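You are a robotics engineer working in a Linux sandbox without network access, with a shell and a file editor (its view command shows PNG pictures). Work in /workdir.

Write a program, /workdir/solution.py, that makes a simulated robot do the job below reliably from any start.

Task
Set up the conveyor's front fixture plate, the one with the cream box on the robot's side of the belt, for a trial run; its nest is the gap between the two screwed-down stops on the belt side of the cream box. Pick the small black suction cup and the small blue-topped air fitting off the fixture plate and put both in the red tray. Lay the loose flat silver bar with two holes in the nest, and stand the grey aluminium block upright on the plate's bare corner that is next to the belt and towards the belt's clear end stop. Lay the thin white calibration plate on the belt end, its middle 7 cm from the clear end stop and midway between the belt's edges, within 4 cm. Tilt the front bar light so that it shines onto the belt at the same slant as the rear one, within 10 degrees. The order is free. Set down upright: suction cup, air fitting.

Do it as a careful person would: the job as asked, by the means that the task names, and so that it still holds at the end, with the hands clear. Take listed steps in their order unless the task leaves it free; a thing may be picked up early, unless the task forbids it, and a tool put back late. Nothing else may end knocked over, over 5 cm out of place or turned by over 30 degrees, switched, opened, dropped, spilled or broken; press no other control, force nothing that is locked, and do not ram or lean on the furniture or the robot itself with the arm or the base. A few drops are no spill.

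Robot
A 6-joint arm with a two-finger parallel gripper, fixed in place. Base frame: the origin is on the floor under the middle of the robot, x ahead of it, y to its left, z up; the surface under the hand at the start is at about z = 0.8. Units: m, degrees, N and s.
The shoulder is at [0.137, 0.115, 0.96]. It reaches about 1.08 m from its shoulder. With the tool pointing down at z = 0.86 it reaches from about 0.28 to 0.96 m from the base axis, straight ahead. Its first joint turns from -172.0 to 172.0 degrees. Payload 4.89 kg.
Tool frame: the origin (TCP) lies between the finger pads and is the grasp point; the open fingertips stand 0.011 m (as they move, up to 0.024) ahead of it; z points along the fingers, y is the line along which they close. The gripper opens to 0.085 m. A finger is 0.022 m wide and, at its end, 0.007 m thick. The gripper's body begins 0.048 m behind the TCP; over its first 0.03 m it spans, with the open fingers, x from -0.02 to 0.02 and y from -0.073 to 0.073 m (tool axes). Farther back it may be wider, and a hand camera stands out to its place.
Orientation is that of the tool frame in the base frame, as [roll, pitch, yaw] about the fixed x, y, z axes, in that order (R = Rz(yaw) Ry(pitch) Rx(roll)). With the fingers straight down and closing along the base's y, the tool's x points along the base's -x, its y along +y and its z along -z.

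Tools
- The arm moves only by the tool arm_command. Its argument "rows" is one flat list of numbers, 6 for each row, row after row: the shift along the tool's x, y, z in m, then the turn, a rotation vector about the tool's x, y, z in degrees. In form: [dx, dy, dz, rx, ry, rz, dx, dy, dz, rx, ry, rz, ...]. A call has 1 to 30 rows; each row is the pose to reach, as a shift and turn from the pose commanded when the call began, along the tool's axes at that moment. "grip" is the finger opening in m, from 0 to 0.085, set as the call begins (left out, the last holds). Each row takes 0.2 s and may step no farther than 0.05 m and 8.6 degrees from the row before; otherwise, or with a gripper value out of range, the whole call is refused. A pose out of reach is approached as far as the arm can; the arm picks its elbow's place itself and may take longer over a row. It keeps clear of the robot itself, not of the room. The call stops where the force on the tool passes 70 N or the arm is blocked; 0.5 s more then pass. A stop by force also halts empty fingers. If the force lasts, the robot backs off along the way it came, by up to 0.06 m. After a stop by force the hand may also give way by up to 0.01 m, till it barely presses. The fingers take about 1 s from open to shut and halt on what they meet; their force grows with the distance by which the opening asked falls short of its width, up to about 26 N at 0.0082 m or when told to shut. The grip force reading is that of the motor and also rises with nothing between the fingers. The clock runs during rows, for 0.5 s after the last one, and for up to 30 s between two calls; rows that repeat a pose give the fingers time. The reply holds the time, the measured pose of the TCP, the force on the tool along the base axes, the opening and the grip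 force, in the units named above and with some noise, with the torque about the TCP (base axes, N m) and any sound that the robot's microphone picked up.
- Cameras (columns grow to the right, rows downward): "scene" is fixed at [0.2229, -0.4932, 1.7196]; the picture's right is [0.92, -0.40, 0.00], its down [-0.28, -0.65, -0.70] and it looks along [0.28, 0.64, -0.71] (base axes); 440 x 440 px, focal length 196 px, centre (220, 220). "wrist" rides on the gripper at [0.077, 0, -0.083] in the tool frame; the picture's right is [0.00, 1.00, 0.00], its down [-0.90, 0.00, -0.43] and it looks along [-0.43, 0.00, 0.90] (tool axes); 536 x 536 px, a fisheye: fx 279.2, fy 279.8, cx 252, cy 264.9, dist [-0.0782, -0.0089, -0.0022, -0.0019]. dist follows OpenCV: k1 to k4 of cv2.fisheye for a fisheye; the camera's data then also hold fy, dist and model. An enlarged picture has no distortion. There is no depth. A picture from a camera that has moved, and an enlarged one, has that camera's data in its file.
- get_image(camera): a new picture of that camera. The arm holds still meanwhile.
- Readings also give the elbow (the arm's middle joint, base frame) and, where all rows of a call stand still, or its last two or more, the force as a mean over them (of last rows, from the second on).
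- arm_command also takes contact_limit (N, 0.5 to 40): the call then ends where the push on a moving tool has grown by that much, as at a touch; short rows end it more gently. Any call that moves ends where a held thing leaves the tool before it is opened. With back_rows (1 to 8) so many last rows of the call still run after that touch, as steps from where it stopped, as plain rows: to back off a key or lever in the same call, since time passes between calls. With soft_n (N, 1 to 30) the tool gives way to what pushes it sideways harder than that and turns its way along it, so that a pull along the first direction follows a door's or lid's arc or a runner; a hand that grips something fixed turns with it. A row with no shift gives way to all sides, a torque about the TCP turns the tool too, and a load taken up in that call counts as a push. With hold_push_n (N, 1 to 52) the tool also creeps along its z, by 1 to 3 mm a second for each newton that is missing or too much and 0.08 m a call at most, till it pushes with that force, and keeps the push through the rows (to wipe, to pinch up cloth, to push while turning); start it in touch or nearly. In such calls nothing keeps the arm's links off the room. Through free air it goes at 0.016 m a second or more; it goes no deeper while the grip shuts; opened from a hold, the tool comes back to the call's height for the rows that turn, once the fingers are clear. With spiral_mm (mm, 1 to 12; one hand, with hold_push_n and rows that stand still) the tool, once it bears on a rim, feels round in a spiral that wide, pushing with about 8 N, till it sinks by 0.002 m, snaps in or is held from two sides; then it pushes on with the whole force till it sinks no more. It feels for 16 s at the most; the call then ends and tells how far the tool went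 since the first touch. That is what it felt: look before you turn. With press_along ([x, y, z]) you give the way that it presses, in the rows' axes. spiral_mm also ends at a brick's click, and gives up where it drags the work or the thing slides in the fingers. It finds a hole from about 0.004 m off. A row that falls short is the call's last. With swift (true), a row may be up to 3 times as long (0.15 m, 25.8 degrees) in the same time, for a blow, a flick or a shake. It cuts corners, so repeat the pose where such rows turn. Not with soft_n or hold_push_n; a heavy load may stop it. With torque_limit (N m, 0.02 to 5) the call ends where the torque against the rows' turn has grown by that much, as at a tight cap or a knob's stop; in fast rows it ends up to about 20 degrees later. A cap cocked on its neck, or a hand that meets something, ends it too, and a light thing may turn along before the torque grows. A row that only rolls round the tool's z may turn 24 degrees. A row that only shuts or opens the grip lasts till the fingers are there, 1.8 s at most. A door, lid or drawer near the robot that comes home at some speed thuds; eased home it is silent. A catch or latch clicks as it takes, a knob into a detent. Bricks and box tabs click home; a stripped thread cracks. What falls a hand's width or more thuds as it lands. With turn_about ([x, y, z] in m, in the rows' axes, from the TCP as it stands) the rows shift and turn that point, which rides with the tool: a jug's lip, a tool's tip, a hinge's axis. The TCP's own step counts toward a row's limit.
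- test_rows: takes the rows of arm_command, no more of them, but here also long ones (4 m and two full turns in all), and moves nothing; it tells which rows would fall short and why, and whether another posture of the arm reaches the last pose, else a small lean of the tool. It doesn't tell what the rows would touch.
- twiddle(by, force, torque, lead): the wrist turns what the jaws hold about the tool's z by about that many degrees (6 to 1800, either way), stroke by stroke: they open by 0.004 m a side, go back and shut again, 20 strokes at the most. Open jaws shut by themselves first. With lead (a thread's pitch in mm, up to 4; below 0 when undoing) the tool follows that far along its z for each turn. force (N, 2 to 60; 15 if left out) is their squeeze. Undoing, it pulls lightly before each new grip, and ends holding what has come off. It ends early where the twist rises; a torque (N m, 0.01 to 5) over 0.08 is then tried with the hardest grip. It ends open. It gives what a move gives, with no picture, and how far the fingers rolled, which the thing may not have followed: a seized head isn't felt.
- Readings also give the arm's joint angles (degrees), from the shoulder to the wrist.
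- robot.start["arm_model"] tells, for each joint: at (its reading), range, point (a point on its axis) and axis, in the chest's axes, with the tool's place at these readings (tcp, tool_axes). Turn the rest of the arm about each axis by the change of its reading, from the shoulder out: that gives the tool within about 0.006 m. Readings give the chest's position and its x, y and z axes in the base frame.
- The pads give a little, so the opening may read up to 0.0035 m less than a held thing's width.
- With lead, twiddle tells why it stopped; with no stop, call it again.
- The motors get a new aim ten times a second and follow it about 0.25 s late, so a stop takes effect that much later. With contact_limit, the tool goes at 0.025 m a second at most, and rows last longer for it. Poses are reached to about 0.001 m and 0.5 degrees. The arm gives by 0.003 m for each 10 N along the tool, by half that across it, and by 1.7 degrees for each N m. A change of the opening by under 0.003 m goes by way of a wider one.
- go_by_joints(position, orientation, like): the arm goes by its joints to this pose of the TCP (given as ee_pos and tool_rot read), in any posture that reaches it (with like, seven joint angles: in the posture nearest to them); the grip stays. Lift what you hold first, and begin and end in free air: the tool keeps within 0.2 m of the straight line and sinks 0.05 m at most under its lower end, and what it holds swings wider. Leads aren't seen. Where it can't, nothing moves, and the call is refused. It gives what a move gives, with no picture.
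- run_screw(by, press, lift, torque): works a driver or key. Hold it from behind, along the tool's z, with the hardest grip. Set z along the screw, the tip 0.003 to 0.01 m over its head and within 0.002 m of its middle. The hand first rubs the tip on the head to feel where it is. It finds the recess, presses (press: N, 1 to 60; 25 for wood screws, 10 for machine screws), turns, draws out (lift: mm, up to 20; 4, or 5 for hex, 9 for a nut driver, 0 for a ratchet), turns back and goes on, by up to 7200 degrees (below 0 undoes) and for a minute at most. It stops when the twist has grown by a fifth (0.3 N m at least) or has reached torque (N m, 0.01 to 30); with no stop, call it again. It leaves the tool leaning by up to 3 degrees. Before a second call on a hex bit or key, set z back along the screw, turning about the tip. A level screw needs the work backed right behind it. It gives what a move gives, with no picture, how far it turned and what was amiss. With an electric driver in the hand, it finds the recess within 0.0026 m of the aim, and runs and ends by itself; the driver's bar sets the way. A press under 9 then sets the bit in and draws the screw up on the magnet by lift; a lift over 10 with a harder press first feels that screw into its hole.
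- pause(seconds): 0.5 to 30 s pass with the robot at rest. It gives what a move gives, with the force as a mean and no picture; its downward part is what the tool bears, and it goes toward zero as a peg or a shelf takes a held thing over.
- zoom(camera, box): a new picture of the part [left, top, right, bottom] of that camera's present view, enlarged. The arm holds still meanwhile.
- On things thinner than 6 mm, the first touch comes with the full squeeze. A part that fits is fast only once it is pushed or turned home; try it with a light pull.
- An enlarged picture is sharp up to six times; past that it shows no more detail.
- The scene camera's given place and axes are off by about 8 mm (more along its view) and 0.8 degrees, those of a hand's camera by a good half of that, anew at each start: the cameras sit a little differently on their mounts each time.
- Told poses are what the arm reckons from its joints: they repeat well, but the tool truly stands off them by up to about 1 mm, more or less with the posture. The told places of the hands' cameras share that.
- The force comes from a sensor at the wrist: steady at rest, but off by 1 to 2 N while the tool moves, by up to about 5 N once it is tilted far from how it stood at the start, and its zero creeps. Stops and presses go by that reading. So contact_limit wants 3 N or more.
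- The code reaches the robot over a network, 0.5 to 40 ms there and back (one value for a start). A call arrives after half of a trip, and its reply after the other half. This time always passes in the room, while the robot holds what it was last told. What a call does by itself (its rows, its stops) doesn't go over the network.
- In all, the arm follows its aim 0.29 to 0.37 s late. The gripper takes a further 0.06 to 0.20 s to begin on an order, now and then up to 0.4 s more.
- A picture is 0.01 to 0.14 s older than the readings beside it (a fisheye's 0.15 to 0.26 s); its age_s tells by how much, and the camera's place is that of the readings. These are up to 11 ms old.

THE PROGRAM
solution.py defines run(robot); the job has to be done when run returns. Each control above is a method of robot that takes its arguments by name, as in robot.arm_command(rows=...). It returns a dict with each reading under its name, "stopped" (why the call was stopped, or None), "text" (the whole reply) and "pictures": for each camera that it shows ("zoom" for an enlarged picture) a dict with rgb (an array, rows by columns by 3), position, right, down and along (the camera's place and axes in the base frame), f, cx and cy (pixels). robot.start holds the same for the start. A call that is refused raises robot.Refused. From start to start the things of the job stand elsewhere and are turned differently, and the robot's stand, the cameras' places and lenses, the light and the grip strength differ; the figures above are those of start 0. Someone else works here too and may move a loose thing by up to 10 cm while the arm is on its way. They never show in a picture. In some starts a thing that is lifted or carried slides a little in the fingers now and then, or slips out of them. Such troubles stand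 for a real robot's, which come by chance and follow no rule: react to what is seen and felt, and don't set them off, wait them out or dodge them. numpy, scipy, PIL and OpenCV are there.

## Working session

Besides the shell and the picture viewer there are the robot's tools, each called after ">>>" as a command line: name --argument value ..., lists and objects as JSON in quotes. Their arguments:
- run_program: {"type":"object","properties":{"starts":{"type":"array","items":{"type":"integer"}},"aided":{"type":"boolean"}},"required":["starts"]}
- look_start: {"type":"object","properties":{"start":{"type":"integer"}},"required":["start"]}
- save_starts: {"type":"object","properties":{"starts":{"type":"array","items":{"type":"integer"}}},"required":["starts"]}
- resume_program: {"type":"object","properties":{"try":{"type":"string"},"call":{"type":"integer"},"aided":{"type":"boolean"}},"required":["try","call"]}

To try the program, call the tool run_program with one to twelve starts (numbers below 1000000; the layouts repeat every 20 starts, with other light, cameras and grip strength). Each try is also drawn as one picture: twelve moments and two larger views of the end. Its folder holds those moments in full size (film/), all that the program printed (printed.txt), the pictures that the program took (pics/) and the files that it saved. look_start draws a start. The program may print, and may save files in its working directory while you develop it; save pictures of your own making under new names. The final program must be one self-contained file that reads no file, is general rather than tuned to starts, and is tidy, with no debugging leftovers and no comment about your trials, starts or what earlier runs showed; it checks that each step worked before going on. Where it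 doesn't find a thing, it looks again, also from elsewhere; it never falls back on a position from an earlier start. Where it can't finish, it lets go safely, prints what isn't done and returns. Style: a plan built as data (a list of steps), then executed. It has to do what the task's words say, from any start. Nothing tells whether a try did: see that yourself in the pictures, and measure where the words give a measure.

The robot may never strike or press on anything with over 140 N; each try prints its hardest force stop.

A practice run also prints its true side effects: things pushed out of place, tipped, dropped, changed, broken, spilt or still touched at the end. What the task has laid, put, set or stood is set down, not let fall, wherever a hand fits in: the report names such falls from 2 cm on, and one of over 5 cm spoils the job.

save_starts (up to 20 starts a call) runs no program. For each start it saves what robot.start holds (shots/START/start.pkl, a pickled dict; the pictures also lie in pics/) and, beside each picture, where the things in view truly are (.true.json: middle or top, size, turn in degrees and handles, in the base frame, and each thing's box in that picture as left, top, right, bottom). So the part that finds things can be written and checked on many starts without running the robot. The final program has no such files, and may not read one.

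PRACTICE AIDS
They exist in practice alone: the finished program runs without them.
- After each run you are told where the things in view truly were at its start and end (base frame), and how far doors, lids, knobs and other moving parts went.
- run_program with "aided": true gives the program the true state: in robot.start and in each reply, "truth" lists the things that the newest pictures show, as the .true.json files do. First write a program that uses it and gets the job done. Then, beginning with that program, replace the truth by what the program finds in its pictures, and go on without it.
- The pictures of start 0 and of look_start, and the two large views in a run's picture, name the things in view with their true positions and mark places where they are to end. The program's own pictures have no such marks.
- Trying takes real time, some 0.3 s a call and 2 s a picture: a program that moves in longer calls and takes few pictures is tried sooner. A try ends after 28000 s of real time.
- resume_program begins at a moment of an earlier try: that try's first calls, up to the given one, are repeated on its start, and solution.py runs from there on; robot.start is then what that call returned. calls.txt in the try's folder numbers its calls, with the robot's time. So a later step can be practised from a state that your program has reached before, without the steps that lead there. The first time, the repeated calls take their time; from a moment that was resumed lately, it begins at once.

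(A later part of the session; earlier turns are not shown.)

>>> run_program --starts '[56,57,58,59,62,63,61,22]' --aided true

```text
start 56: the program ran to its end; ended at 433 s after 272 calls; force stops 0; side effects: none; picture: runs/016_start56/film.png
truly, at the start (base frame, m): reject tray top [0.28, 0.283, 0.802], turned 31.0 degrees; aluminium sample block middle [0.376, 0.078, 0.823], turned -161.0 degrees; front fixture plate corner top [0.73, -0.212, 1.05], turned -90.0 degrees; front bar light middle [0.806, 0.307, 1.113], turned to 5.0 degrees (shut 0.0, open 75.0); spare stop block middle [0.378, -0.131, 0.804], turned 170.0 degrees; front fixture nest top [0.74, -0.092, 1.052], turned -90.0 degrees; dotted calibration plate middle [0.275, -0.25, 0.802], turned -90.0 degrees; belt end top [0.886, -0.255, 1.017], turned -90.0 degrees
truly, at the end (base frame, m): spare suction cup middle [0.306, 0.296, 0.816], turned 116.0 degrees; reject tray top [0.28, 0.283, 0.802], turned 31.0 degrees; push-in air fitting middle [0.254, 0.265, 0.814], turned -169.0 degrees; aluminium sample block middle [0.735, -0.215, 1.073], turned 180.0 degrees; front fixture plate corner top [0.73, -0.212, 1.05], turned -90.0 degrees; front bar light middle [0.806, 0.307, 1.113], turned to 40.2 degrees (shut 0.0, open 75.0); spare stop block middle [0.744, -0.092, 1.054], turned -90.0 degrees; front fixture nest top [0.74, -0.092, 1.052], turned -90.0 degrees; dotted calibration plate middle [0.886, -0.245, 1.019], turned -90.0 degrees; belt end top [0.886, -0.255, 1.017], turned -90.0 degrees
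truly, parts that move: front bar light turns from 0 (shut) to 75 (open) degrees: 5 at the start, 5 to 40.2 on the way, 40.2 at the end; front fixture plate slides from 0 (shut) to 932 (open) mm: 0 at the start, 0 to 0 on the way, 0 at the end; front drag chain bend slides from 0 (shut) to 468 (open) mm: 0 at the start, 0 to 0 on the way, 0 at the end; rear board pusher slides from 0 (shut) to 92 (open) mm: 0 at the start, 0 to 0 on the way, 0 at the end; rear fixture plate slides from 0 (shut) to 932 (open) mm: 0 at the start, 0 to 0 on the way, 0 at the end; rear drag chain bend slides from 0 (shut) to 468 (open) mm: 0 at the start, 0 to 0 on the way, 0 at the end; front board pusher slides from 0 (shut) to 92 (open) mm: 0 at the start, 0 to 0 on the way, 0 at the end; main switch turns from 0 (shut) to 90 (open) degrees: 90 at the start, 90 to 90 on the way, 90 at the end
To stand the aluminium block on the bare corner: the aluminium block found no surface at the right height.
# cpu 36.6 pictures 112

start 57: the program ran to its end; ended at 399 s after 261 calls; force stops 0; side effects: none; picture: runs/016_start57/film.png
truly, at the start (base frame, m): reject tray top [0.305, 0.352, 0.802], turned -82.0 degrees; aluminium sample block middle [0.356, -0.003, 0.823], turned 104.0 degrees; front fixture plate corner top [0.73, -0.162, 1.05], turned -90.0 degrees; front bar light middle [0.806, 0.357, 1.113], turned to 5.0 degrees (shut 0.0, open 75.0); spare stop block middle [0.427, -0.177, 0.804], turned 95.0 degrees; front fixture nest top [0.74, -0.042, 1.052], turned -90.0 degrees; dotted calibration plate middle [0.275, -0.2, 0.802], turned -90.0 degrees; belt end top [0.886, -0.205, 1.017], turned -90.0 degrees; front fixture plate middle [0.69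, -0.05, 1.0], slid to 0.0 (shut 0.0, open 0.932)
truly, at the end (base frame, m): spare suction cup middle [0.301, 0.381, 0.816], turned -26.0 degrees; reject tray top [0.305, 0.352, 0.802], turned -82.0 degrees; push-in air fitting middle [0.309, 0.323, 0.814], turned -16.0 degrees; aluminium sample block middle [0.737, -0.164, 1.073], turned 90.0 degrees; front fixture plate corner top [0.73, -0.162, 1.05], turned -90.0 degrees; front bar light middle [0.806, 0.357, 1.113], turned to 40.3 degrees (shut 0.0, open 75.0); spare stop block middle [0.744, -0.041, 1.054], turned 90.0 degrees; front fixture nest top [0.74, -0.042, 1.052], turned -90.0 degrees; dotted calibration plate middle [0.884, -0.195, 1.019], turned -90.0 degrees; belt end top [0.886, -0.205, 1.017], turned -90.0 degrees; front fixture plate middle [0.69, -0.05, 1.0], slid to 0.0 (shut 0.0, open 0.932)
truly, parts that move: front bar light turns from 0 (shut) to 75 (open) degrees: 5 at the start, 5 to 40.3 on the way, 40.3 at the end; front fixture plate slides from 0 (shut) to 932 (open) mm: 0 at the start, 0 to 0 on the way, 0 at the end; front drag chain bend slides from 0 (shut) to 468 (open) mm: 0 at the start, 0 to 0 on the way, 0 at the end; rear board pusher slides from 0 (shut) to 92 (open) mm: 0 at the start, 0 to 0 on the way, 0 at the end; rear fixture plate slides from 0 (shut) to 932 (open) mm: 0 at the start, 0 to 0 on the way, 0 at the end; main switch turns from 0 (shut) to 90 (open) degrees: 90 at the start, 90 to 90 on the way, 90 at the end; belt start button slides from 0 (shut) to 3 (open) mm: -0 at the start, -0 to -0 on the way, -0 at the end; rear bar light turns from 0 (shut) to 75 (open) degrees: 42 at the start, 42 to 42 on the way, 42 at the end
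To lay the silver bar in the nest: the silver bar no longer shows where it was.
# cpu 38.6 pictures 112

start 58: the program ran to its end; ended at 536 s after 325 calls; force stops 0; side effects: none; picture: runs/016_start58/film.png
truly, at the start (base frame, m): reject tray top [0.351, 0.189, 0.802], turned 107.0 degrees; push-in air fitting middle [0.758, -0.132, 1.06], turned -151.0 degrees; aluminium sample block middle [0.444, 0.009, 0.823], turned -8.0 degrees; front fixture plate corner top [0.73, -0.162, 1.05], turned -90.0 degrees; front bar light middle [0.806, 0.357, 1.113], turned to 5.0 degrees (shut 0.0, open 75.0); spare stop block middle [0.426, -0.124, 0.804], turned -171.0 degrees; dotted calibration plate middle [0.275, -0.2, 0.802], turned -90.0 degrees; belt end top [0.886, -0.205, 1.017], turned -90.0 degrees; front fixture plate middle [0.69, -0.051, 1.0], slid to 0.0 (shut 0.0, open 0.932)
truly, at the end (base frame, m): spare suction cup middle [0.342, 0.217, 0.816], turned -88.0 degrees; reject tray top [0.351, 0.189, 0.802], turned 107.0 degrees; push-in air fitting middle [0.358, 0.159, 0.814], turned -58.0 degrees; aluminium sample block middle [0.737, -0.165, 1.073], turned 90.0 degrees; front fixture plate corner top [0.73, -0.162, 1.05], turned -90.0 degrees; front bar light middle [0.806, 0.357, 1.113], turned to 40.1 degrees (shut 0.0, open 75.0); dotted calibration plate middle [0.884, -0.195, 1.019], turned -90.0 degrees; belt end top [0.886, -0.205, 1.017], turned -90.0 degrees; front fixture plate middle [0.69, -0.051, 1.0], slid to 0.0 (shut 0.0, open 0.932)
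truly, parts that move: front bar light turns from 0 (shut) to 75 (open) degrees: 5 at the start, 4.9 to 40.1 on the way, 40.1 at the end; front fixture plate slides from 0 (shut) to 932 (open) mm: 0 at the start, 0 to 0 on the way, 0 at the end; front drag chain bend slides from 0 (shut) to 468 (open) mm: 0 at the start, 0 to 0 on the way, 0 at the end; rear board pusher slides from 0 (shut) to 92 (open) mm: 0 at the start, 0 to 0 on the way, 0 at the end; rear fixture plate slides from 0 (shut) to 932 (open) mm: 0 at the start, 0 to 0 on the way, 0 at the end; rear drag chain bend slides from 0 (shut) to 468 (open) mm: 0 at the start, 0 to 0 on the way, 0 at the end; front board pusher slides from 0 (shut) to 92 (open) mm: 0 at the start, 0 to 0 on the way, 0 at the end; main switch turns from 0 (shut) to 90 (open) degrees: 90 at the start, 90 to 90 on the way, 90 at the end
To stand the air fitting in the red tray: the fingers missed the air fitting.
# 121 STOP at [0.678, -0.143, 1.0976]
To stand the air fitting in the red tray: it slipped out of the fingers.
# 222 STOP at [0.6947, -0.1648, 1.1122]
To stand the aluminium block on the bare corner: it slipped out of the fingers.
# cpu 45.1 pictures 131

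start 59: the program ran to its end; ended at 1207 s after 690 calls; force stops 0; side effects: target was dropped, not set down; picture: runs/016_start59/film.png
truly, at the start (base frame, m): reject tray top [0.385, 0.403, 0.802], turned 66.0 degrees; aluminium sample block middle [0.44, 0.068, 0.823], turned -41.0 degrees; front fixture plate corner top [0.73, -0.162, 1.05], turned -90.0 degrees; front bar light middle [0.806, 0.357, 1.113], turned to 5.0 degrees (shut 0.0, open 75.0); spare stop block middle [0.434, -0.148, 0.804], turned 1.0 degrees; front fixture nest top [0.74, -0.042, 1.052], turned -90.0 degrees; dotted calibration plate middle [0.275, -0.2, 0.802], turned -90.0 degrees; belt end top [0.886, -0.205, 1.017], turned -90.0 degrees
truly, at the end (base frame, m): spare suction cup middle [0.398, 0.43, 0.816], turned -7.0 degrees; reject tray top [0.385, 0.403, 0.802], turned 66.0 degrees; push-in air fitting middle [0.373, 0.375, 0.814], turned 92.0 degrees; aluminium sample block middle [0.736, -0.164, 1.073], turned 0.0 degrees; front fixture plate corner top [0.73, -0.162, 1.05], turned -90.0 degrees; front bar light middle [0.806, 0.357, 1.113], turned to 40.2 degrees (shut 0.0, open 75.0); spare stop block middle [0.745, -0.04, 1.054], turned 90.0 degrees; front fixture nest top [0.74, -0.042, 1.052], turned -90.0 degrees; dotted calibration plate middle [0.898, -0.381, 0.807], turned -149.0 degrees; belt end top [0.886, -0.205, 1.017], turned -90.0 degrees
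truly, parts that move: front bar light turns from 0 (shut) to 75 (open) degrees: 5 at the start, 5 to 40.2 on the way, 40.2 at the end; front fixture plate slides from 0 (shut) to 932 (open) mm: 0 at the start, 0 to 0 on the way, -0 at the end; front drag chain bend slides from 0 (shut) to 468 (open) mm: 0 at the start, 0 to 0 on the way, -0 at the end; rear board pusher slides from 0 (shut) to 92 (open) mm: 0 at the start, 0 to 0 on the way, 0 at the end; rear fixture plate slides from 0 (shut) to 932 (open) mm: 0 at the start, 0 to 0 on the way, 0 at the end; rear drag chain bend slides from 0 (shut) to 468 (open) mm: 0 at the start, 0 to 0 on the way, 0 at the end; front board pusher slides from 0 (shut) to 92 (open) mm: 0 at the start, 0 to 0 on the way, 0 at the end; main switch turns from 0 (shut) to 90 (open) degrees: 90 at the start, 90 to 90 on the way, 90 at the end
# 159 STOP at [0.4719, -0.166, 0.9069]
To lay the calibration plate on the belt end: it slipped out of the fingers.
# 177 STOP at [0.4785, -0.1651, 1.1408]
To lay the calibration plate on the belt end: it slipped out of the fingers.
# 195 STOP at [0.4695, -0.1649, 1.0939]
To lay the calibration plate on the belt end: it slipped out of the fingers.
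# 213 STOP at [0.7583, -0.1857, 1.1476]
To lay the calibration plate on the belt end: it slipped out of the fingers.
To lay the calibration plate on the belt end: not to be seen: calibration plate.
To lay the calibration plate on the belt end: not to be seen: calibration plate.
To lay the calibration plate on the belt end: not to be seen: calibration plate.
Not done: lay the calibration plate on the belt end.
# cpu 223.9 pictures 348

start 62: the program ran to its end; ended at 389 s after 245 calls; force stops 0; side effects: none; picture: runs/016_start62/film.png
truly, at the start (base frame, m): reject tray top [0.395, 0.219, 0.802], turned -37.0 degrees; push-in air fitting middle [0.758, -0.192, 1.06], turned -9.0 degrees; aluminium sample block middle [0.299, -0.079, 0.823], turned -15.0 degrees; front fixture plate corner top [0.73, -0.212, 1.05], turned -90.0 degrees; front bar light middle [0.806, 0.307, 1.113], turned to 5.0 degrees (shut 0.0, open 75.0); spare stop block middle [0.365, -0.128, 0.804], turned 18.0 degrees; front fixture nest top [0.74, -0.092, 1.052], turned -90.0 degrees; dotted calibration plate middle [0.275, -0.25, 0.802], turned -90.0 degrees; belt end top [0.886, -0.255, 1.017], turned -90.0 degrees; front fixture plate middle [0.69, -0.1, 1.0], slid to 0.0 (shut 0.0, open 0.932)
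truly, at the end (base frame, m): spare suction cup middle [0.419, 0.199, 0.816], turned 81.0 degrees; reject tray top [0.395, 0.219, 0.802], turned -37.0 degrees; push-in air fitting middle [0.371, 0.236, 0.814], turned 97.0 degrees; aluminium sample block middle [0.736, -0.215, 1.073], turned 0.0 degrees; front fixture plate corner top [0.73, -0.212, 1.05], turned -90.0 degrees; front bar light middle [0.806, 0.307, 1.113], turned to 40.4 degrees (shut 0.0, open 75.0); front fixture nest top [0.74, -0.092, 1.052], turned -90.0 degrees; dotted calibration plate middle [0.885, -0.246, 1.019], turned -90.0 degrees; belt end top [0.886, -0.255, 1.017], turned -90.0 degrees; front fixture plate middle [0.69, -0.1, 1.0], slid to 0.0 (shut 0.0, open 0.932)
truly, parts that move: front bar light turns from 0 (shut) to 75 (open) degrees: 5 at the start, 5 to 40.4 on the way, 40.4 at the end; front fixture plate slides from 0 (shut) to 932 (open) mm: 0 at the start, 0 to 0 on the way, 0 at the end; front drag chain bend slides from 0 (shut) to 468 (open) mm: 0 at the start, 0 to 0 on the way, 0 at the end; rear board pusher slides from 0 (shut) to 92 (open) mm: 0 at the start, 0 to 0 on the way, 0 at the end; rear fixture plate slides from 0 (shut) to 932 (open) mm: 0 at the start, 0 to 0 on the way, 0 at the end; rear drag chain bend slides from 0 (shut) to 468 (open) mm: 0 at the start, 0 to 0 on the way, 0 at the end; main switch turns from 0 (shut) to 90 (open) degrees: 90 at the start, 90 to 90 on the way, 90 at the end; belt start button slides from 0 (shut) to 3 (open) mm: -0 at the start, -0 to -0 on the way, -0 at the end
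# cpu 35.3 pictures 103

start 63: the program ran to its end; ended at 523 s after 321 calls; force stops 0; side effects: target tipped; picture: runs/016_start63/film.png
truly, at the start (base frame, m): reject tray top [0.437, 0.216, 0.802], turned -175.0 degrees; push-in air fitting middle [0.735, -0.139, 1.06], turned -12.0 degrees; aluminium sample block middle [0.43, 0.047, 0.823], turned -87.0 degrees; front fixture plate corner top [0.73, -0.162, 1.05], turned -90.0 degrees; front bar light middle [0.806, 0.357, 1.113], turned to 5.0 degrees (shut 0.0, open 75.0); spare stop block middle [0.407, -0.082, 0.804], turned -20.0 degrees; dotted calibration plate middle [0.275, -0.2, 0.802], turned -90.0 degrees; belt end top [0.886, -0.205, 1.017], turned -90.0 degrees; front fixture plate middle [0.69, -0.05, 1.0], slid to 0.0 (shut 0.0, open 0.932)
truly, at the end (base frame, m): spare suction cup middle [0.467, 0.217, 0.816], turned 86.0 degrees; reject tray top [0.437, 0.216, 0.802], turned -175.0 degrees; push-in air fitting middle [0.406, 0.212, 0.814], turned 95.0 degrees; aluminium sample block middle [0.736, -0.164, 1.073], turned -90.0 degrees; front fixture plate corner top [0.73, -0.162, 1.05], turned -90.0 degrees; front bar light middle [0.806, 0.357, 1.113], turned to 39.3 degrees (shut 0.0, open 75.0); dotted calibration plate middle [0.884, -0.197, 1.019], turned -90.0 degrees; belt end top [0.886, -0.205, 1.017], turned -90.0 degrees; front fixture plate middle [0.69, -0.05, 1.0], slid to 0.0 (shut 0.0, open 0.932)
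truly, parts that move: front bar light turns from 0 (shut) to 75 (open) degrees: 5 at the start, 5 to 39.3 on the way, 39.3 at the end; front fixture plate slides from 0 (shut) to 932 (open) mm: 0 at the start, 0 to 0 on the way, 0 at the end; front drag chain bend slides from 0 (shut) to 468 (open) mm: 0 at the start, 0 to 0 on the way, 0 at the end; rear board pusher slides from 0 (shut) to 92 (open) mm: 0 at the start, 0 to 0 on the way, 0 at the end; rear fixture plate slides from 0 (shut) to 932 (open) mm: 0 at the start, 0 to 0 on the way, 0 at the end; rear drag chain bend slides from 0 (shut) to 468 (open) mm: 0 at the start, 0 to 0 on the way, 0 at the end; front board pusher slides from 0 (shut) to 92 (open) mm: 0 at the start, 0 to 0 on the way, 0 at the end; main switch turns from 0 (shut) to 90 (open) degrees: 90 at the start, 90 to 90 on the way, 90 at the end
# 157 STOP at [0.7369, -0.1834, 1.1478]
To lay the calibration plate on the belt end: it slipped out of the fingers.
# 191 STOP at [0.8077, -0.1913, 1.1369]
To lay the calibration plate on the belt end: it slipped out of the fingers.
To stand the aluminium block on the bare corner: the aluminium block found no surface at the right height.
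# cpu 53.3 pictures 132

start 61: the program ran to its end; ended at 373 s after 244 calls; force stops 0; side effects: none; picture: runs/016_start61/film.png
truly, at the start (base frame, m): reject tray top [0.47, 0.368, 0.802], turned -155.0 degrees; push-in air fitting middle [0.809, -0.12, 1.06], turned -93.0 degrees; aluminium sample block middle [0.381, 0.053, 0.823], turned 178.0 degrees; front fixture plate corner top [0.78, -0.112, 1.05], turned -90.0 degrees; front bar light middle [0.856, 0.407, 1.113], turned to 5.0 degrees (shut 0.0, open 75.0); spare stop block middle [0.5, -0.026, 0.804], turned -90.0 degrees; front fixture nest top [0.79, 0.008, 1.052], turned -90.0 degrees; dotted calibration plate middle [0.365, -0.121, 0.802], turned -89.0 degrees; belt end top [0.936, -0.155, 1.017], turned -90.0 degrees
truly, at the end (base frame, m): spare suction cup middle [0.498, 0.381, 0.816], turned -88.0 degrees; reject tray top [0.47, 0.368, 0.802], turned -155.0 degrees; push-in air fitting middle [0.444, 0.355, 0.814], turned -42.0 degrees; aluminium sample block middle [0.786, -0.114, 1.073], turned -180.0 degrees; front fixture plate corner top [0.78, -0.112, 1.05], turned -90.0 degrees; front bar light middle [0.856, 0.407, 1.113], turned to 40.4 degrees (shut 0.0, open 75.0); front fixture nest top [0.79, 0.008, 1.052], turned -90.0 degrees; dotted calibration plate middle [0.933, -0.146, 1.019], turned -90.0 degrees; belt end top [0.936, -0.155, 1.017], turned -90.0 degrees
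truly, parts that move: front bar light turns from 0 (shut) to 75 (open) degrees: 5 at the start, 5 to 40.4 on the way, 40.4 at the end; front fixture plate slides from 0 (shut) to 932 (open) mm: 0 at the start, 0 to 0 on the way, 0 at the end; front drag chain bend slides from 0 (shut) to 468 (open) mm: 0 at the start, 0 to 0 on the way, 0 at the end; rear board pusher slides from 0 (shut) to 92 (open) mm: 0 at the start, 0 to 0 on the way, 0 at the end; rear fixture plate slides from 0 (shut) to 932 (open) mm: 0 at the start, 0 to 0 on the way, 0 at the end; rear drag chain bend slides from 0 (shut) to 468 (open) mm: 0 at the start, 0 to 0 on the way, 0 at the end; main switch turns from 0 (shut) to 90 (open) degrees: 90 at the start, 90 to 90 on the way, 90 at the end; belt start button slides from 0 (shut) to 3 (open) mm: -0 at the start, -0 to -0 on the way, -0 at the end
# cpu 35.4 pictures 104

start 22: the program ran to its end; ended at 453 s after 289 calls; force stops 0; side effects: none; picture: runs/016_start22/film.png
truly, at the start (base frame, m): reject tray top [0.395, 0.219, 0.802], turned -37.0 degrees; push-in air fitting middle [0.758, -0.192, 1.06], turned -9.0 degrees; aluminium sample block middle [0.299, -0.079, 0.823], turned -15.0 degrees; front fixture plate corner top [0.73, -0.212, 1.05], turned -90.0 degrees; front bar light middle [0.806, 0.307, 1.113], turned to 5.0 degrees (shut 0.0, open 75.0); spare stop block middle [0.365, -0.128, 0.804], turned 18.0 degrees; front fixture nest top [0.74, -0.092, 1.052], turned -90.0 degrees; dotted calibration plate middle [0.275, -0.25, 0.802], turned -90.0 degrees; belt end top [0.886, -0.255, 1.017], turned -90.0 degrees
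truly, at the end (base frame, m): spare suction cup middle [0.418, 0.199, 0.816], turned 69.0 degrees; reject tray top [0.395, 0.219, 0.802], turned -37.0 degrees; push-in air fitting middle [0.371, 0.236, 0.814], turned 102.0 degrees; aluminium sample block middle [0.735, -0.215, 1.073], turned 0.0 degrees; front fixture plate corner top [0.73, -0.212, 1.05], turned -90.0 degrees; front bar light middle [0.806, 0.307, 1.113], turned to 39.6 degrees (shut 0.0, open 75.0); spare stop block middle [0.743, -0.092, 1.054], turned 90.0 degrees; front fixture nest top [0.74, -0.092, 1.052], turned -90.0 degrees; dotted calibration plate middle [0.884, -0.245, 1.019], turned -90.0 degrees; belt end top [0.886, -0.255, 1.017], turned -90.0 degrees
truly, parts that move: front bar light turns from 0 (shut) to 75 (open) degrees: 5 at the start, 4.9 to 39.6 on the way, 39.6 at the end; front fixture plate slides from 0 (shut) to 932 (open) mm: 0 at the start, 0 to 0 on the way, 0 at the end; front drag chain bend slides from 0 (shut) to 468 (open) mm: 0 at the start, 0 to 0 on the way, 0 at the end; rear board pusher slides from 0 (shut) to 92 (open) mm: 0 at the start, 0 to 0 on the way, 0 at the end; rear fixture plate slides from 0 (shut) to 932 (open) mm: 0 at the start, 0 to 0 on the way, 0 at the end; rear drag chain bend slides from 0 (shut) to 468 (open) mm: 0 at the start, 0 to 0 on the way, 0 at the end; main switch turns from 0 (shut) to 90 (open) degrees: 90 at the start, 90 to 90 on the way, 90 at the end; belt start button slides from 0 (shut) to 3 (open) mm: -0 at the start, -0 to -0 on the way, -0 at the end
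# 158 STOP at [0.4008, -0.2279, 0.8784]
To lay the calibration plate on the belt end: it slipped out of the fingers.
To stand the aluminium block on the bare corner: the aluminium block found no surface at the right height.
# cpu 38.6 pictures 118
```

```bash
cd /workdir && wc -l src/*.py && ls runs | tail -20
```

```text
  143 src/10_geometry.py
  165 src/20_arm.py
  112 src/30_camera.py
  149 src/40_station.py
  366 src/50_things.py
  276 src/60_looking.py
  231 src/65_handling.py
  192 src/70_plan.py
 1634 total
013_start46
013_start47
013_start54
014_start49
014_start50
014_start51
014_start52
014_start53
014_start55
015_start56
015_start57
015_start61
016_start22
016_start56
016_start57
016_start58
016_start59
016_start61
016_start62
016_start63
```

```bash
cd /workdir && cat src/10_geometry.py src/20_arm.py
```

```text
import itertools
from contextlib import suppress
from dataclasses import dataclass, field
from functools import cached_property, lru_cache
from operator import itemgetter

import cv2
import numpy as np
from scipy import ndimage
from scipy.optimize import least_squares, minimize
from scipy.spatial.transform import Rotation

# ---------------------------------------------------------------- geometry

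X, Y, UP = np.eye(3)
FINGERS_DOWN = np.diag([-1.0, 1.0, -1.0])
first_of = itemgetter(0)


class Setback(Exception):
    """Something went otherwise than planned; the step may be tried again."""


class Slip(Setback):
    def __init__(self, where):
        super().__init__("it slipped out of the fingers")
        self.where = where


class Lost(Setback):
    """A thing shows from none of the lookouts."""


def turn(axis, degrees):
    return Rotation.from_rotvec(np.asarray(axis) * degrees, degrees=True).as_matrix()


def attitude(yaw=0.0, lean=0.0):
    """Tool axes: fingers down, leaning away from the hand camera, turned about the vertical."""
    return turn(UP, yaw) @ turn(Y, -lean) @ FINGERS_DOWN


def heading(vector):
    return float(np.degrees(np.arctan2(vector[1], vector[0])))


def wrap(degrees, period=360.0):
    return (degrees + period / 2) % period - period / 2


def unit(vectors):
    return vectors / (np.linalg.norm(vectors, axis=-1, keepdims=True) + 1e-12)


def angle_between(axes, other):
    return float(np.degrees(Rotation.from_matrix(axes @ other.T).magnitude()))


def at_height(point, z):
    return np.array([point[0], point[1], z])


def level_distance(a, b):
    return float(np.hypot(a[0] - b[0], a[1] - b[1]))


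@dataclass
class Pose:
    position: np.ndarray
    axes: np.ndarray = field(default_factory=lambda: np.eye(3))

    def outer(self, points):
        """Points of this frame, in the frame around it."""
        return self.position + np.asarray(points, float) @ self.axes.T

    def inner(self, points):
        """Points of the frame around it, in this frame."""
        return (np.asarray(points, float) - self.position) @ self.axes

    def __matmul__(self, other):
        return Pose(self.outer(other.position), self.axes @ other.axes)

    def inverse(self):
        return Pose(self.inner(np.zeros(3)), self.axes.T)

    def shifted(self, shift):
        return Pose(self.position + shift, self.axes)

    def turned(self, rotation, about):
        return Pose(about + rotation @ (self.position - about), rotation @ self.axes)

    @property
    def yaw(self):
        return heading(self.axes[:, 0])


def tilt_of(vector):
    return float(np.degrees(np.arccos(np.clip(vector[2], -1.0, 1.0))))


def righting(axes, left=0.0):
    """The rotation that brings these axes upright but for so many degrees."""
    return turn(unit(np.cross(axes[:, 2], UP)), max(tilt_of(axes[:, 2]) - left, 0.0))


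def is_upright(pose):
    return pose.axes[2, 2] > 0.9


@dataclass
class Box:
    frame: Pose
    low: tuple
    high: tuple

    def distance(self, points):
        """Distance of each point from the box, below 0 inside it."""
        x, y, z = beyond = self.beyond(points)
        return np.sqrt((np.maximum(beyond, 0) ** 2).sum(axis=0)) + np.minimum(np.maximum(np.maximum(x, y), z), 0)

    def beyond(self, points):
        """How far the points lie outside the box along each of its axes."""
        local = self.frame.inner(points)
        return np.moveaxis(np.maximum(np.array(self.low) - local, local - np.array(self.high)), -1, 0)


def clearance(points, boxes, enough):
    """Distance of each point from the nearest box, counted up to enough."""
    low, high = points.reshape(-1, 3).min(axis=0), points.reshape(-1, 3).max(axis=0)
    room = np.full(points.shape[:-1], enough)
    for box in boxes:
        if (box.beyond((low + high) / 2) < (high - low) / 2 @ np.abs(box.frame.axes) + enough).all():
            room = np.minimum(room, box.distance(points))
    return room


def box_points(low, high, spacing):
    """Points on the faces of a box."""
    ticks = [np.linspace(a, b, int(abs(b - a) / spacing) + 2) for a, b in zip(low, high)]
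    points = np.stack(np.meshgrid(*ticks), axis=-1).reshape(-1, 3)
    return points[((points == low) | (points == high)).any(axis=1)]


# ---------------------------------------------------------------- the arm

FULL_OPENING = 0.085
MAX_ROWS, ROWS_TO_STOP = 30, 4
ELBOW, LEAST_ELBOW_BEND = 2, 14.0
LINK_RADIUS = 0.062
MOST_YAW = 172.0


def tip_reach(opening):
    """How far the fingertips stand ahead of the TCP; they swing forward as they shut."""
    return float(np.interp(opening, [0.0, 0.015, 0.03, 0.05, 0.07, 0.085],
                           [0.024, 0.0242, 0.0235, 0.021, 0.0165, 0.0112]))


def tilt_and_yaw(axes):
    """Tool axes as a level rotation vector and a yaw, which blend without winding up the wrist."""
    normal = np.cross(-UP, axes[:, 2])
    tilt = unit(normal) * np.degrees(np.arctan2(np.linalg.norm(normal), -axes[2, 2]))
    return np.array([tilt[0], tilt[1], heading(-(turn(tilt, -1.0) @ axes)[:, 0])])


def way(start, end, step, swing=7.0, eased=True):
    """Poses from start to end, keeping their distance from the base, about step metres and swing degrees apart."""
    line = np.linspace(start.position, end.position, 41)
    radii = np.hypot(line[:, 0], line[:, 1])
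    line[:, :2] *= np.maximum(min(radii[0], radii[-1], 0.45) / radii, 1.0)[:, None]
    run = np.r_[0.0, np.cumsum(np.linalg.norm(np.diff(line, axis=0), axis=1) + 1e-9)]
    first, last = tilt_and_yaw(start.axes), tilt_and_yaw(end.axes)
    sweep = np.hypot(*(last - first)[:2]) + abs(last[2] - first[2])
    speeds = np.ones(int(np.ceil(max(run[-1] / step, sweep / swing))))
    if eased:
        speeds = np.r_[0.5, speeds[1:], 0.5]
    poses = []
    for share in np.cumsum(speeds) / speeds.sum():
        tilt_x, tilt_y, yaw = first + share * (last - first)
        position = np.array([np.interp(share * run[-1], run, coordinate) for coordinate in line.T])
        poses.append(Pose(position, turn([tilt_x, tilt_y, 0.0], 1.0) @ attitude(yaw)))
    return poses


@lru_cache(maxsize=64)
def finger_points(opening, spacing=0.004):
    """Points on the two fingers, in the tool frame."""
    finger = np.vstack([box_points((-0.011, 0.0, -0.007), (0.011, 0.0075, 0.0), spacing),
                        box_points((-0.011, 0.0, -0.038), (0.011, 0.014, -0.007), 1.5 * spacing)])
    finger += [0.0, opening / 2, tip_reach(opening)]
    return np.vstack([finger, finger * [1, -1, 1]])


@lru_cache(maxsize=64)
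def hand_points(opening):
    """Points on the fingers' links, the gripper's body and the camera, in the tool frame."""
    link = np.vstack([box_points((-0.02, 0.0, -0.043), (0.02, 0.022, -0.038), 0.015),
                      box_points((-0.02, 0.0, -0.06), (0.02, 0.034, -0.043), 0.018)])
    link += [0.0, opening / 2, tip_reach(opening)]
    return np.vstack([link, link * [1, -1, 1],
                      box_points((-0.02, -0.073, -0.09), (0.02, 0.073, -0.04), 0.026),
                      box_points((-0.056, -0.04, -0.2), (0.04, 0.04, -0.078), 0.033),
                      box_points((0.06, -0.02, -0.115), (0.098, 0.02, -0.078), 0.021)])


class Kinematics:
    """The arm's joint chain, to tell which poses it reaches."""

    def __init__(self, start):
        model = start["arm_model"]
        chest = Pose(np.array(start["chest position"]), np.array(start["chest axes"]).T)
        used = np.linalg.norm(model["axis"], axis=1) > 0.5
        self.home = np.array(model["at"])[used]
        self.limits = np.array(model["range"])[used] + [6.0, -6.0]
        self.limits[ELBOW, 0] = LEAST_ELBOW_BEND
        self.points = chest.outer(np.array(model["point"])[used])
        self.axes = unit(np.array(model["axis"])[used] @ chest.axes.T)
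        self.tool = chest @ Pose(np.array(model["tcp"]), np.array(model["tool_axes"]).T)

    def forward(self, angles):
        turns = Rotation.from_rotvec(self.axes * (angles - self.home)[:, None], degrees=True)
        chain, points, axes = Pose(np.zeros(3)), [], []
        for rotation, point, axis in zip(turns.as_matrix(), self.points, self.axes):
            points.append(chain.outer(point))
            axes.append(chain.axes @ axis)
            chain = chain @ Pose(point - rotation @ point, rotation)
        return chain @ self.tool, np.array(points), np.array(axes)

    def links(self, pose):
        """Points along the forearm and the wrist with the tool at this pose; None if it is out of reach."""
        angles, yaw = self.home.copy(), tilt_and_yaw(pose.axes)[2]
        if abs(yaw) > MOST_YAW:
            return None
        swing = heading(pose.position - self.points[0]) - heading(self.tool.position - self.points[0])
        angles[0] += swing
        angles[-1] += swing - yaw + tilt_and_yaw(self.tool.axes)[2]
        for _ in range(24):
            angles = np.clip(angles, *self.limits.T)
            tool, points, axes = self.forward(angles)
            twist = Rotation.from_matrix(pose.axes @ tool.axes.T).as_rotvec()
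            error = np.r_[pose.position - tool.position, 0.3 * twist]
            if np.linalg.norm(error) < 0.0005:
                wrist = points[4] + axes[4] * ((points[5] - points[4]) @ axes[4])
                return np.vstack([np.linspace(points[2], points[3], 7), np.linspace(points[3], points[4], 3),
                                  np.linspace(points[4], wrist, 3)])
            jacobian = np.vstack([np.cross(axes, tool.position - points).T, 0.3 * axes.T])
            change = np.degrees(np.linalg.solve(jacobian.T @ jacobian + 1e-5 * np.eye(6), jacobian.T @ error))
            angles = angles + change * min(1.0, 15.0 / np.abs(change).max())
        return None


class Arm:
    def __init__(self, robot):
        self.robot = robot
        self.links = Kinematics(robot.start).links
        self.note(robot.start)

    def reaches(self, pose):
        return self.links(pose) is not None

    def within_reach(self, pose, about=None, most=40.0):
        """The pose, leant outwards about a point as little as the arm needs to reach it; None if that fails."""
        about = pose.position if about is None else about
        leant = (pose.turned(turn(unit(np.cross(about, UP)), lean), about) for lean in np.linspace(0.0, most, 11)[1:])
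        return next(filter(self.reaches, itertools.chain([pose], leant if np.hypot(*about[:2]) > 0.6 else [])), None)

    def note(self, reply):
        axes = Rotation.from_euler("xyz", reply["tool_rot"], degrees=True).as_matrix()
        self.pose = Pose(np.array(reply["ee_pos"], float), axes)
        self.opening = reply["opening"]
        return reply

    def follow(self, poses, **options):
        """Run through the poses; tells whether a touch ended the move."""
        for first in range(0, len(poses), MAX_ROWS):
            rows = []
            for pose in poses[first:first + MAX_ROWS]:
                step = self.pose.inverse() @ pose
                rows += [*step.position, *Rotation.from_matrix(step.axes).as_rotvec(degrees=True)]
            reply = self.note(self.robot.arm_command(rows=[float(value) for value in rows], **options))
            stopped = reply["stopped"] or ""
            if "as much as was asked" in stopped:
                return True
            if "left the tool" in stopped:
                reached = np.argmin([np.linalg.norm(passed.position - self.pose.position) for passed in poses])
                raise Slip(poses[max(reached - ROWS_TO_STOP, 0)].position)
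            if stopped:
                raise Setback(stopped)
            if np.linalg.norm(self.pose.position - pose.position) > 0.02 or angle_between(self.pose.axes, pose.axes) > 6:
                raise Setback("the arm fell short of a pose")
        return False

    def move(self, *targets, step=0.045):
        """Go through the targets and come to rest."""
        poses = []
        for start, end in zip((self.pose,) + targets, targets):
            poses += way(start, end, step)
        self.follow(poses + poses[-1:] * 2)

    def feel(self, target, step=0.0015, force=3.0):
        """Creep towards the target; tells whether the tool touched something on the way."""
        return self.follow(way(self.pose, target, step, eased=False), contact_limit=force)

    def grip(self, opening):
        rows = 3 + int(np.ceil(abs(opening - self.opening) / 0.015))
        self.note(self.robot.arm_command(rows=[0.0] * 6 * rows, grip=float(opening)))
```

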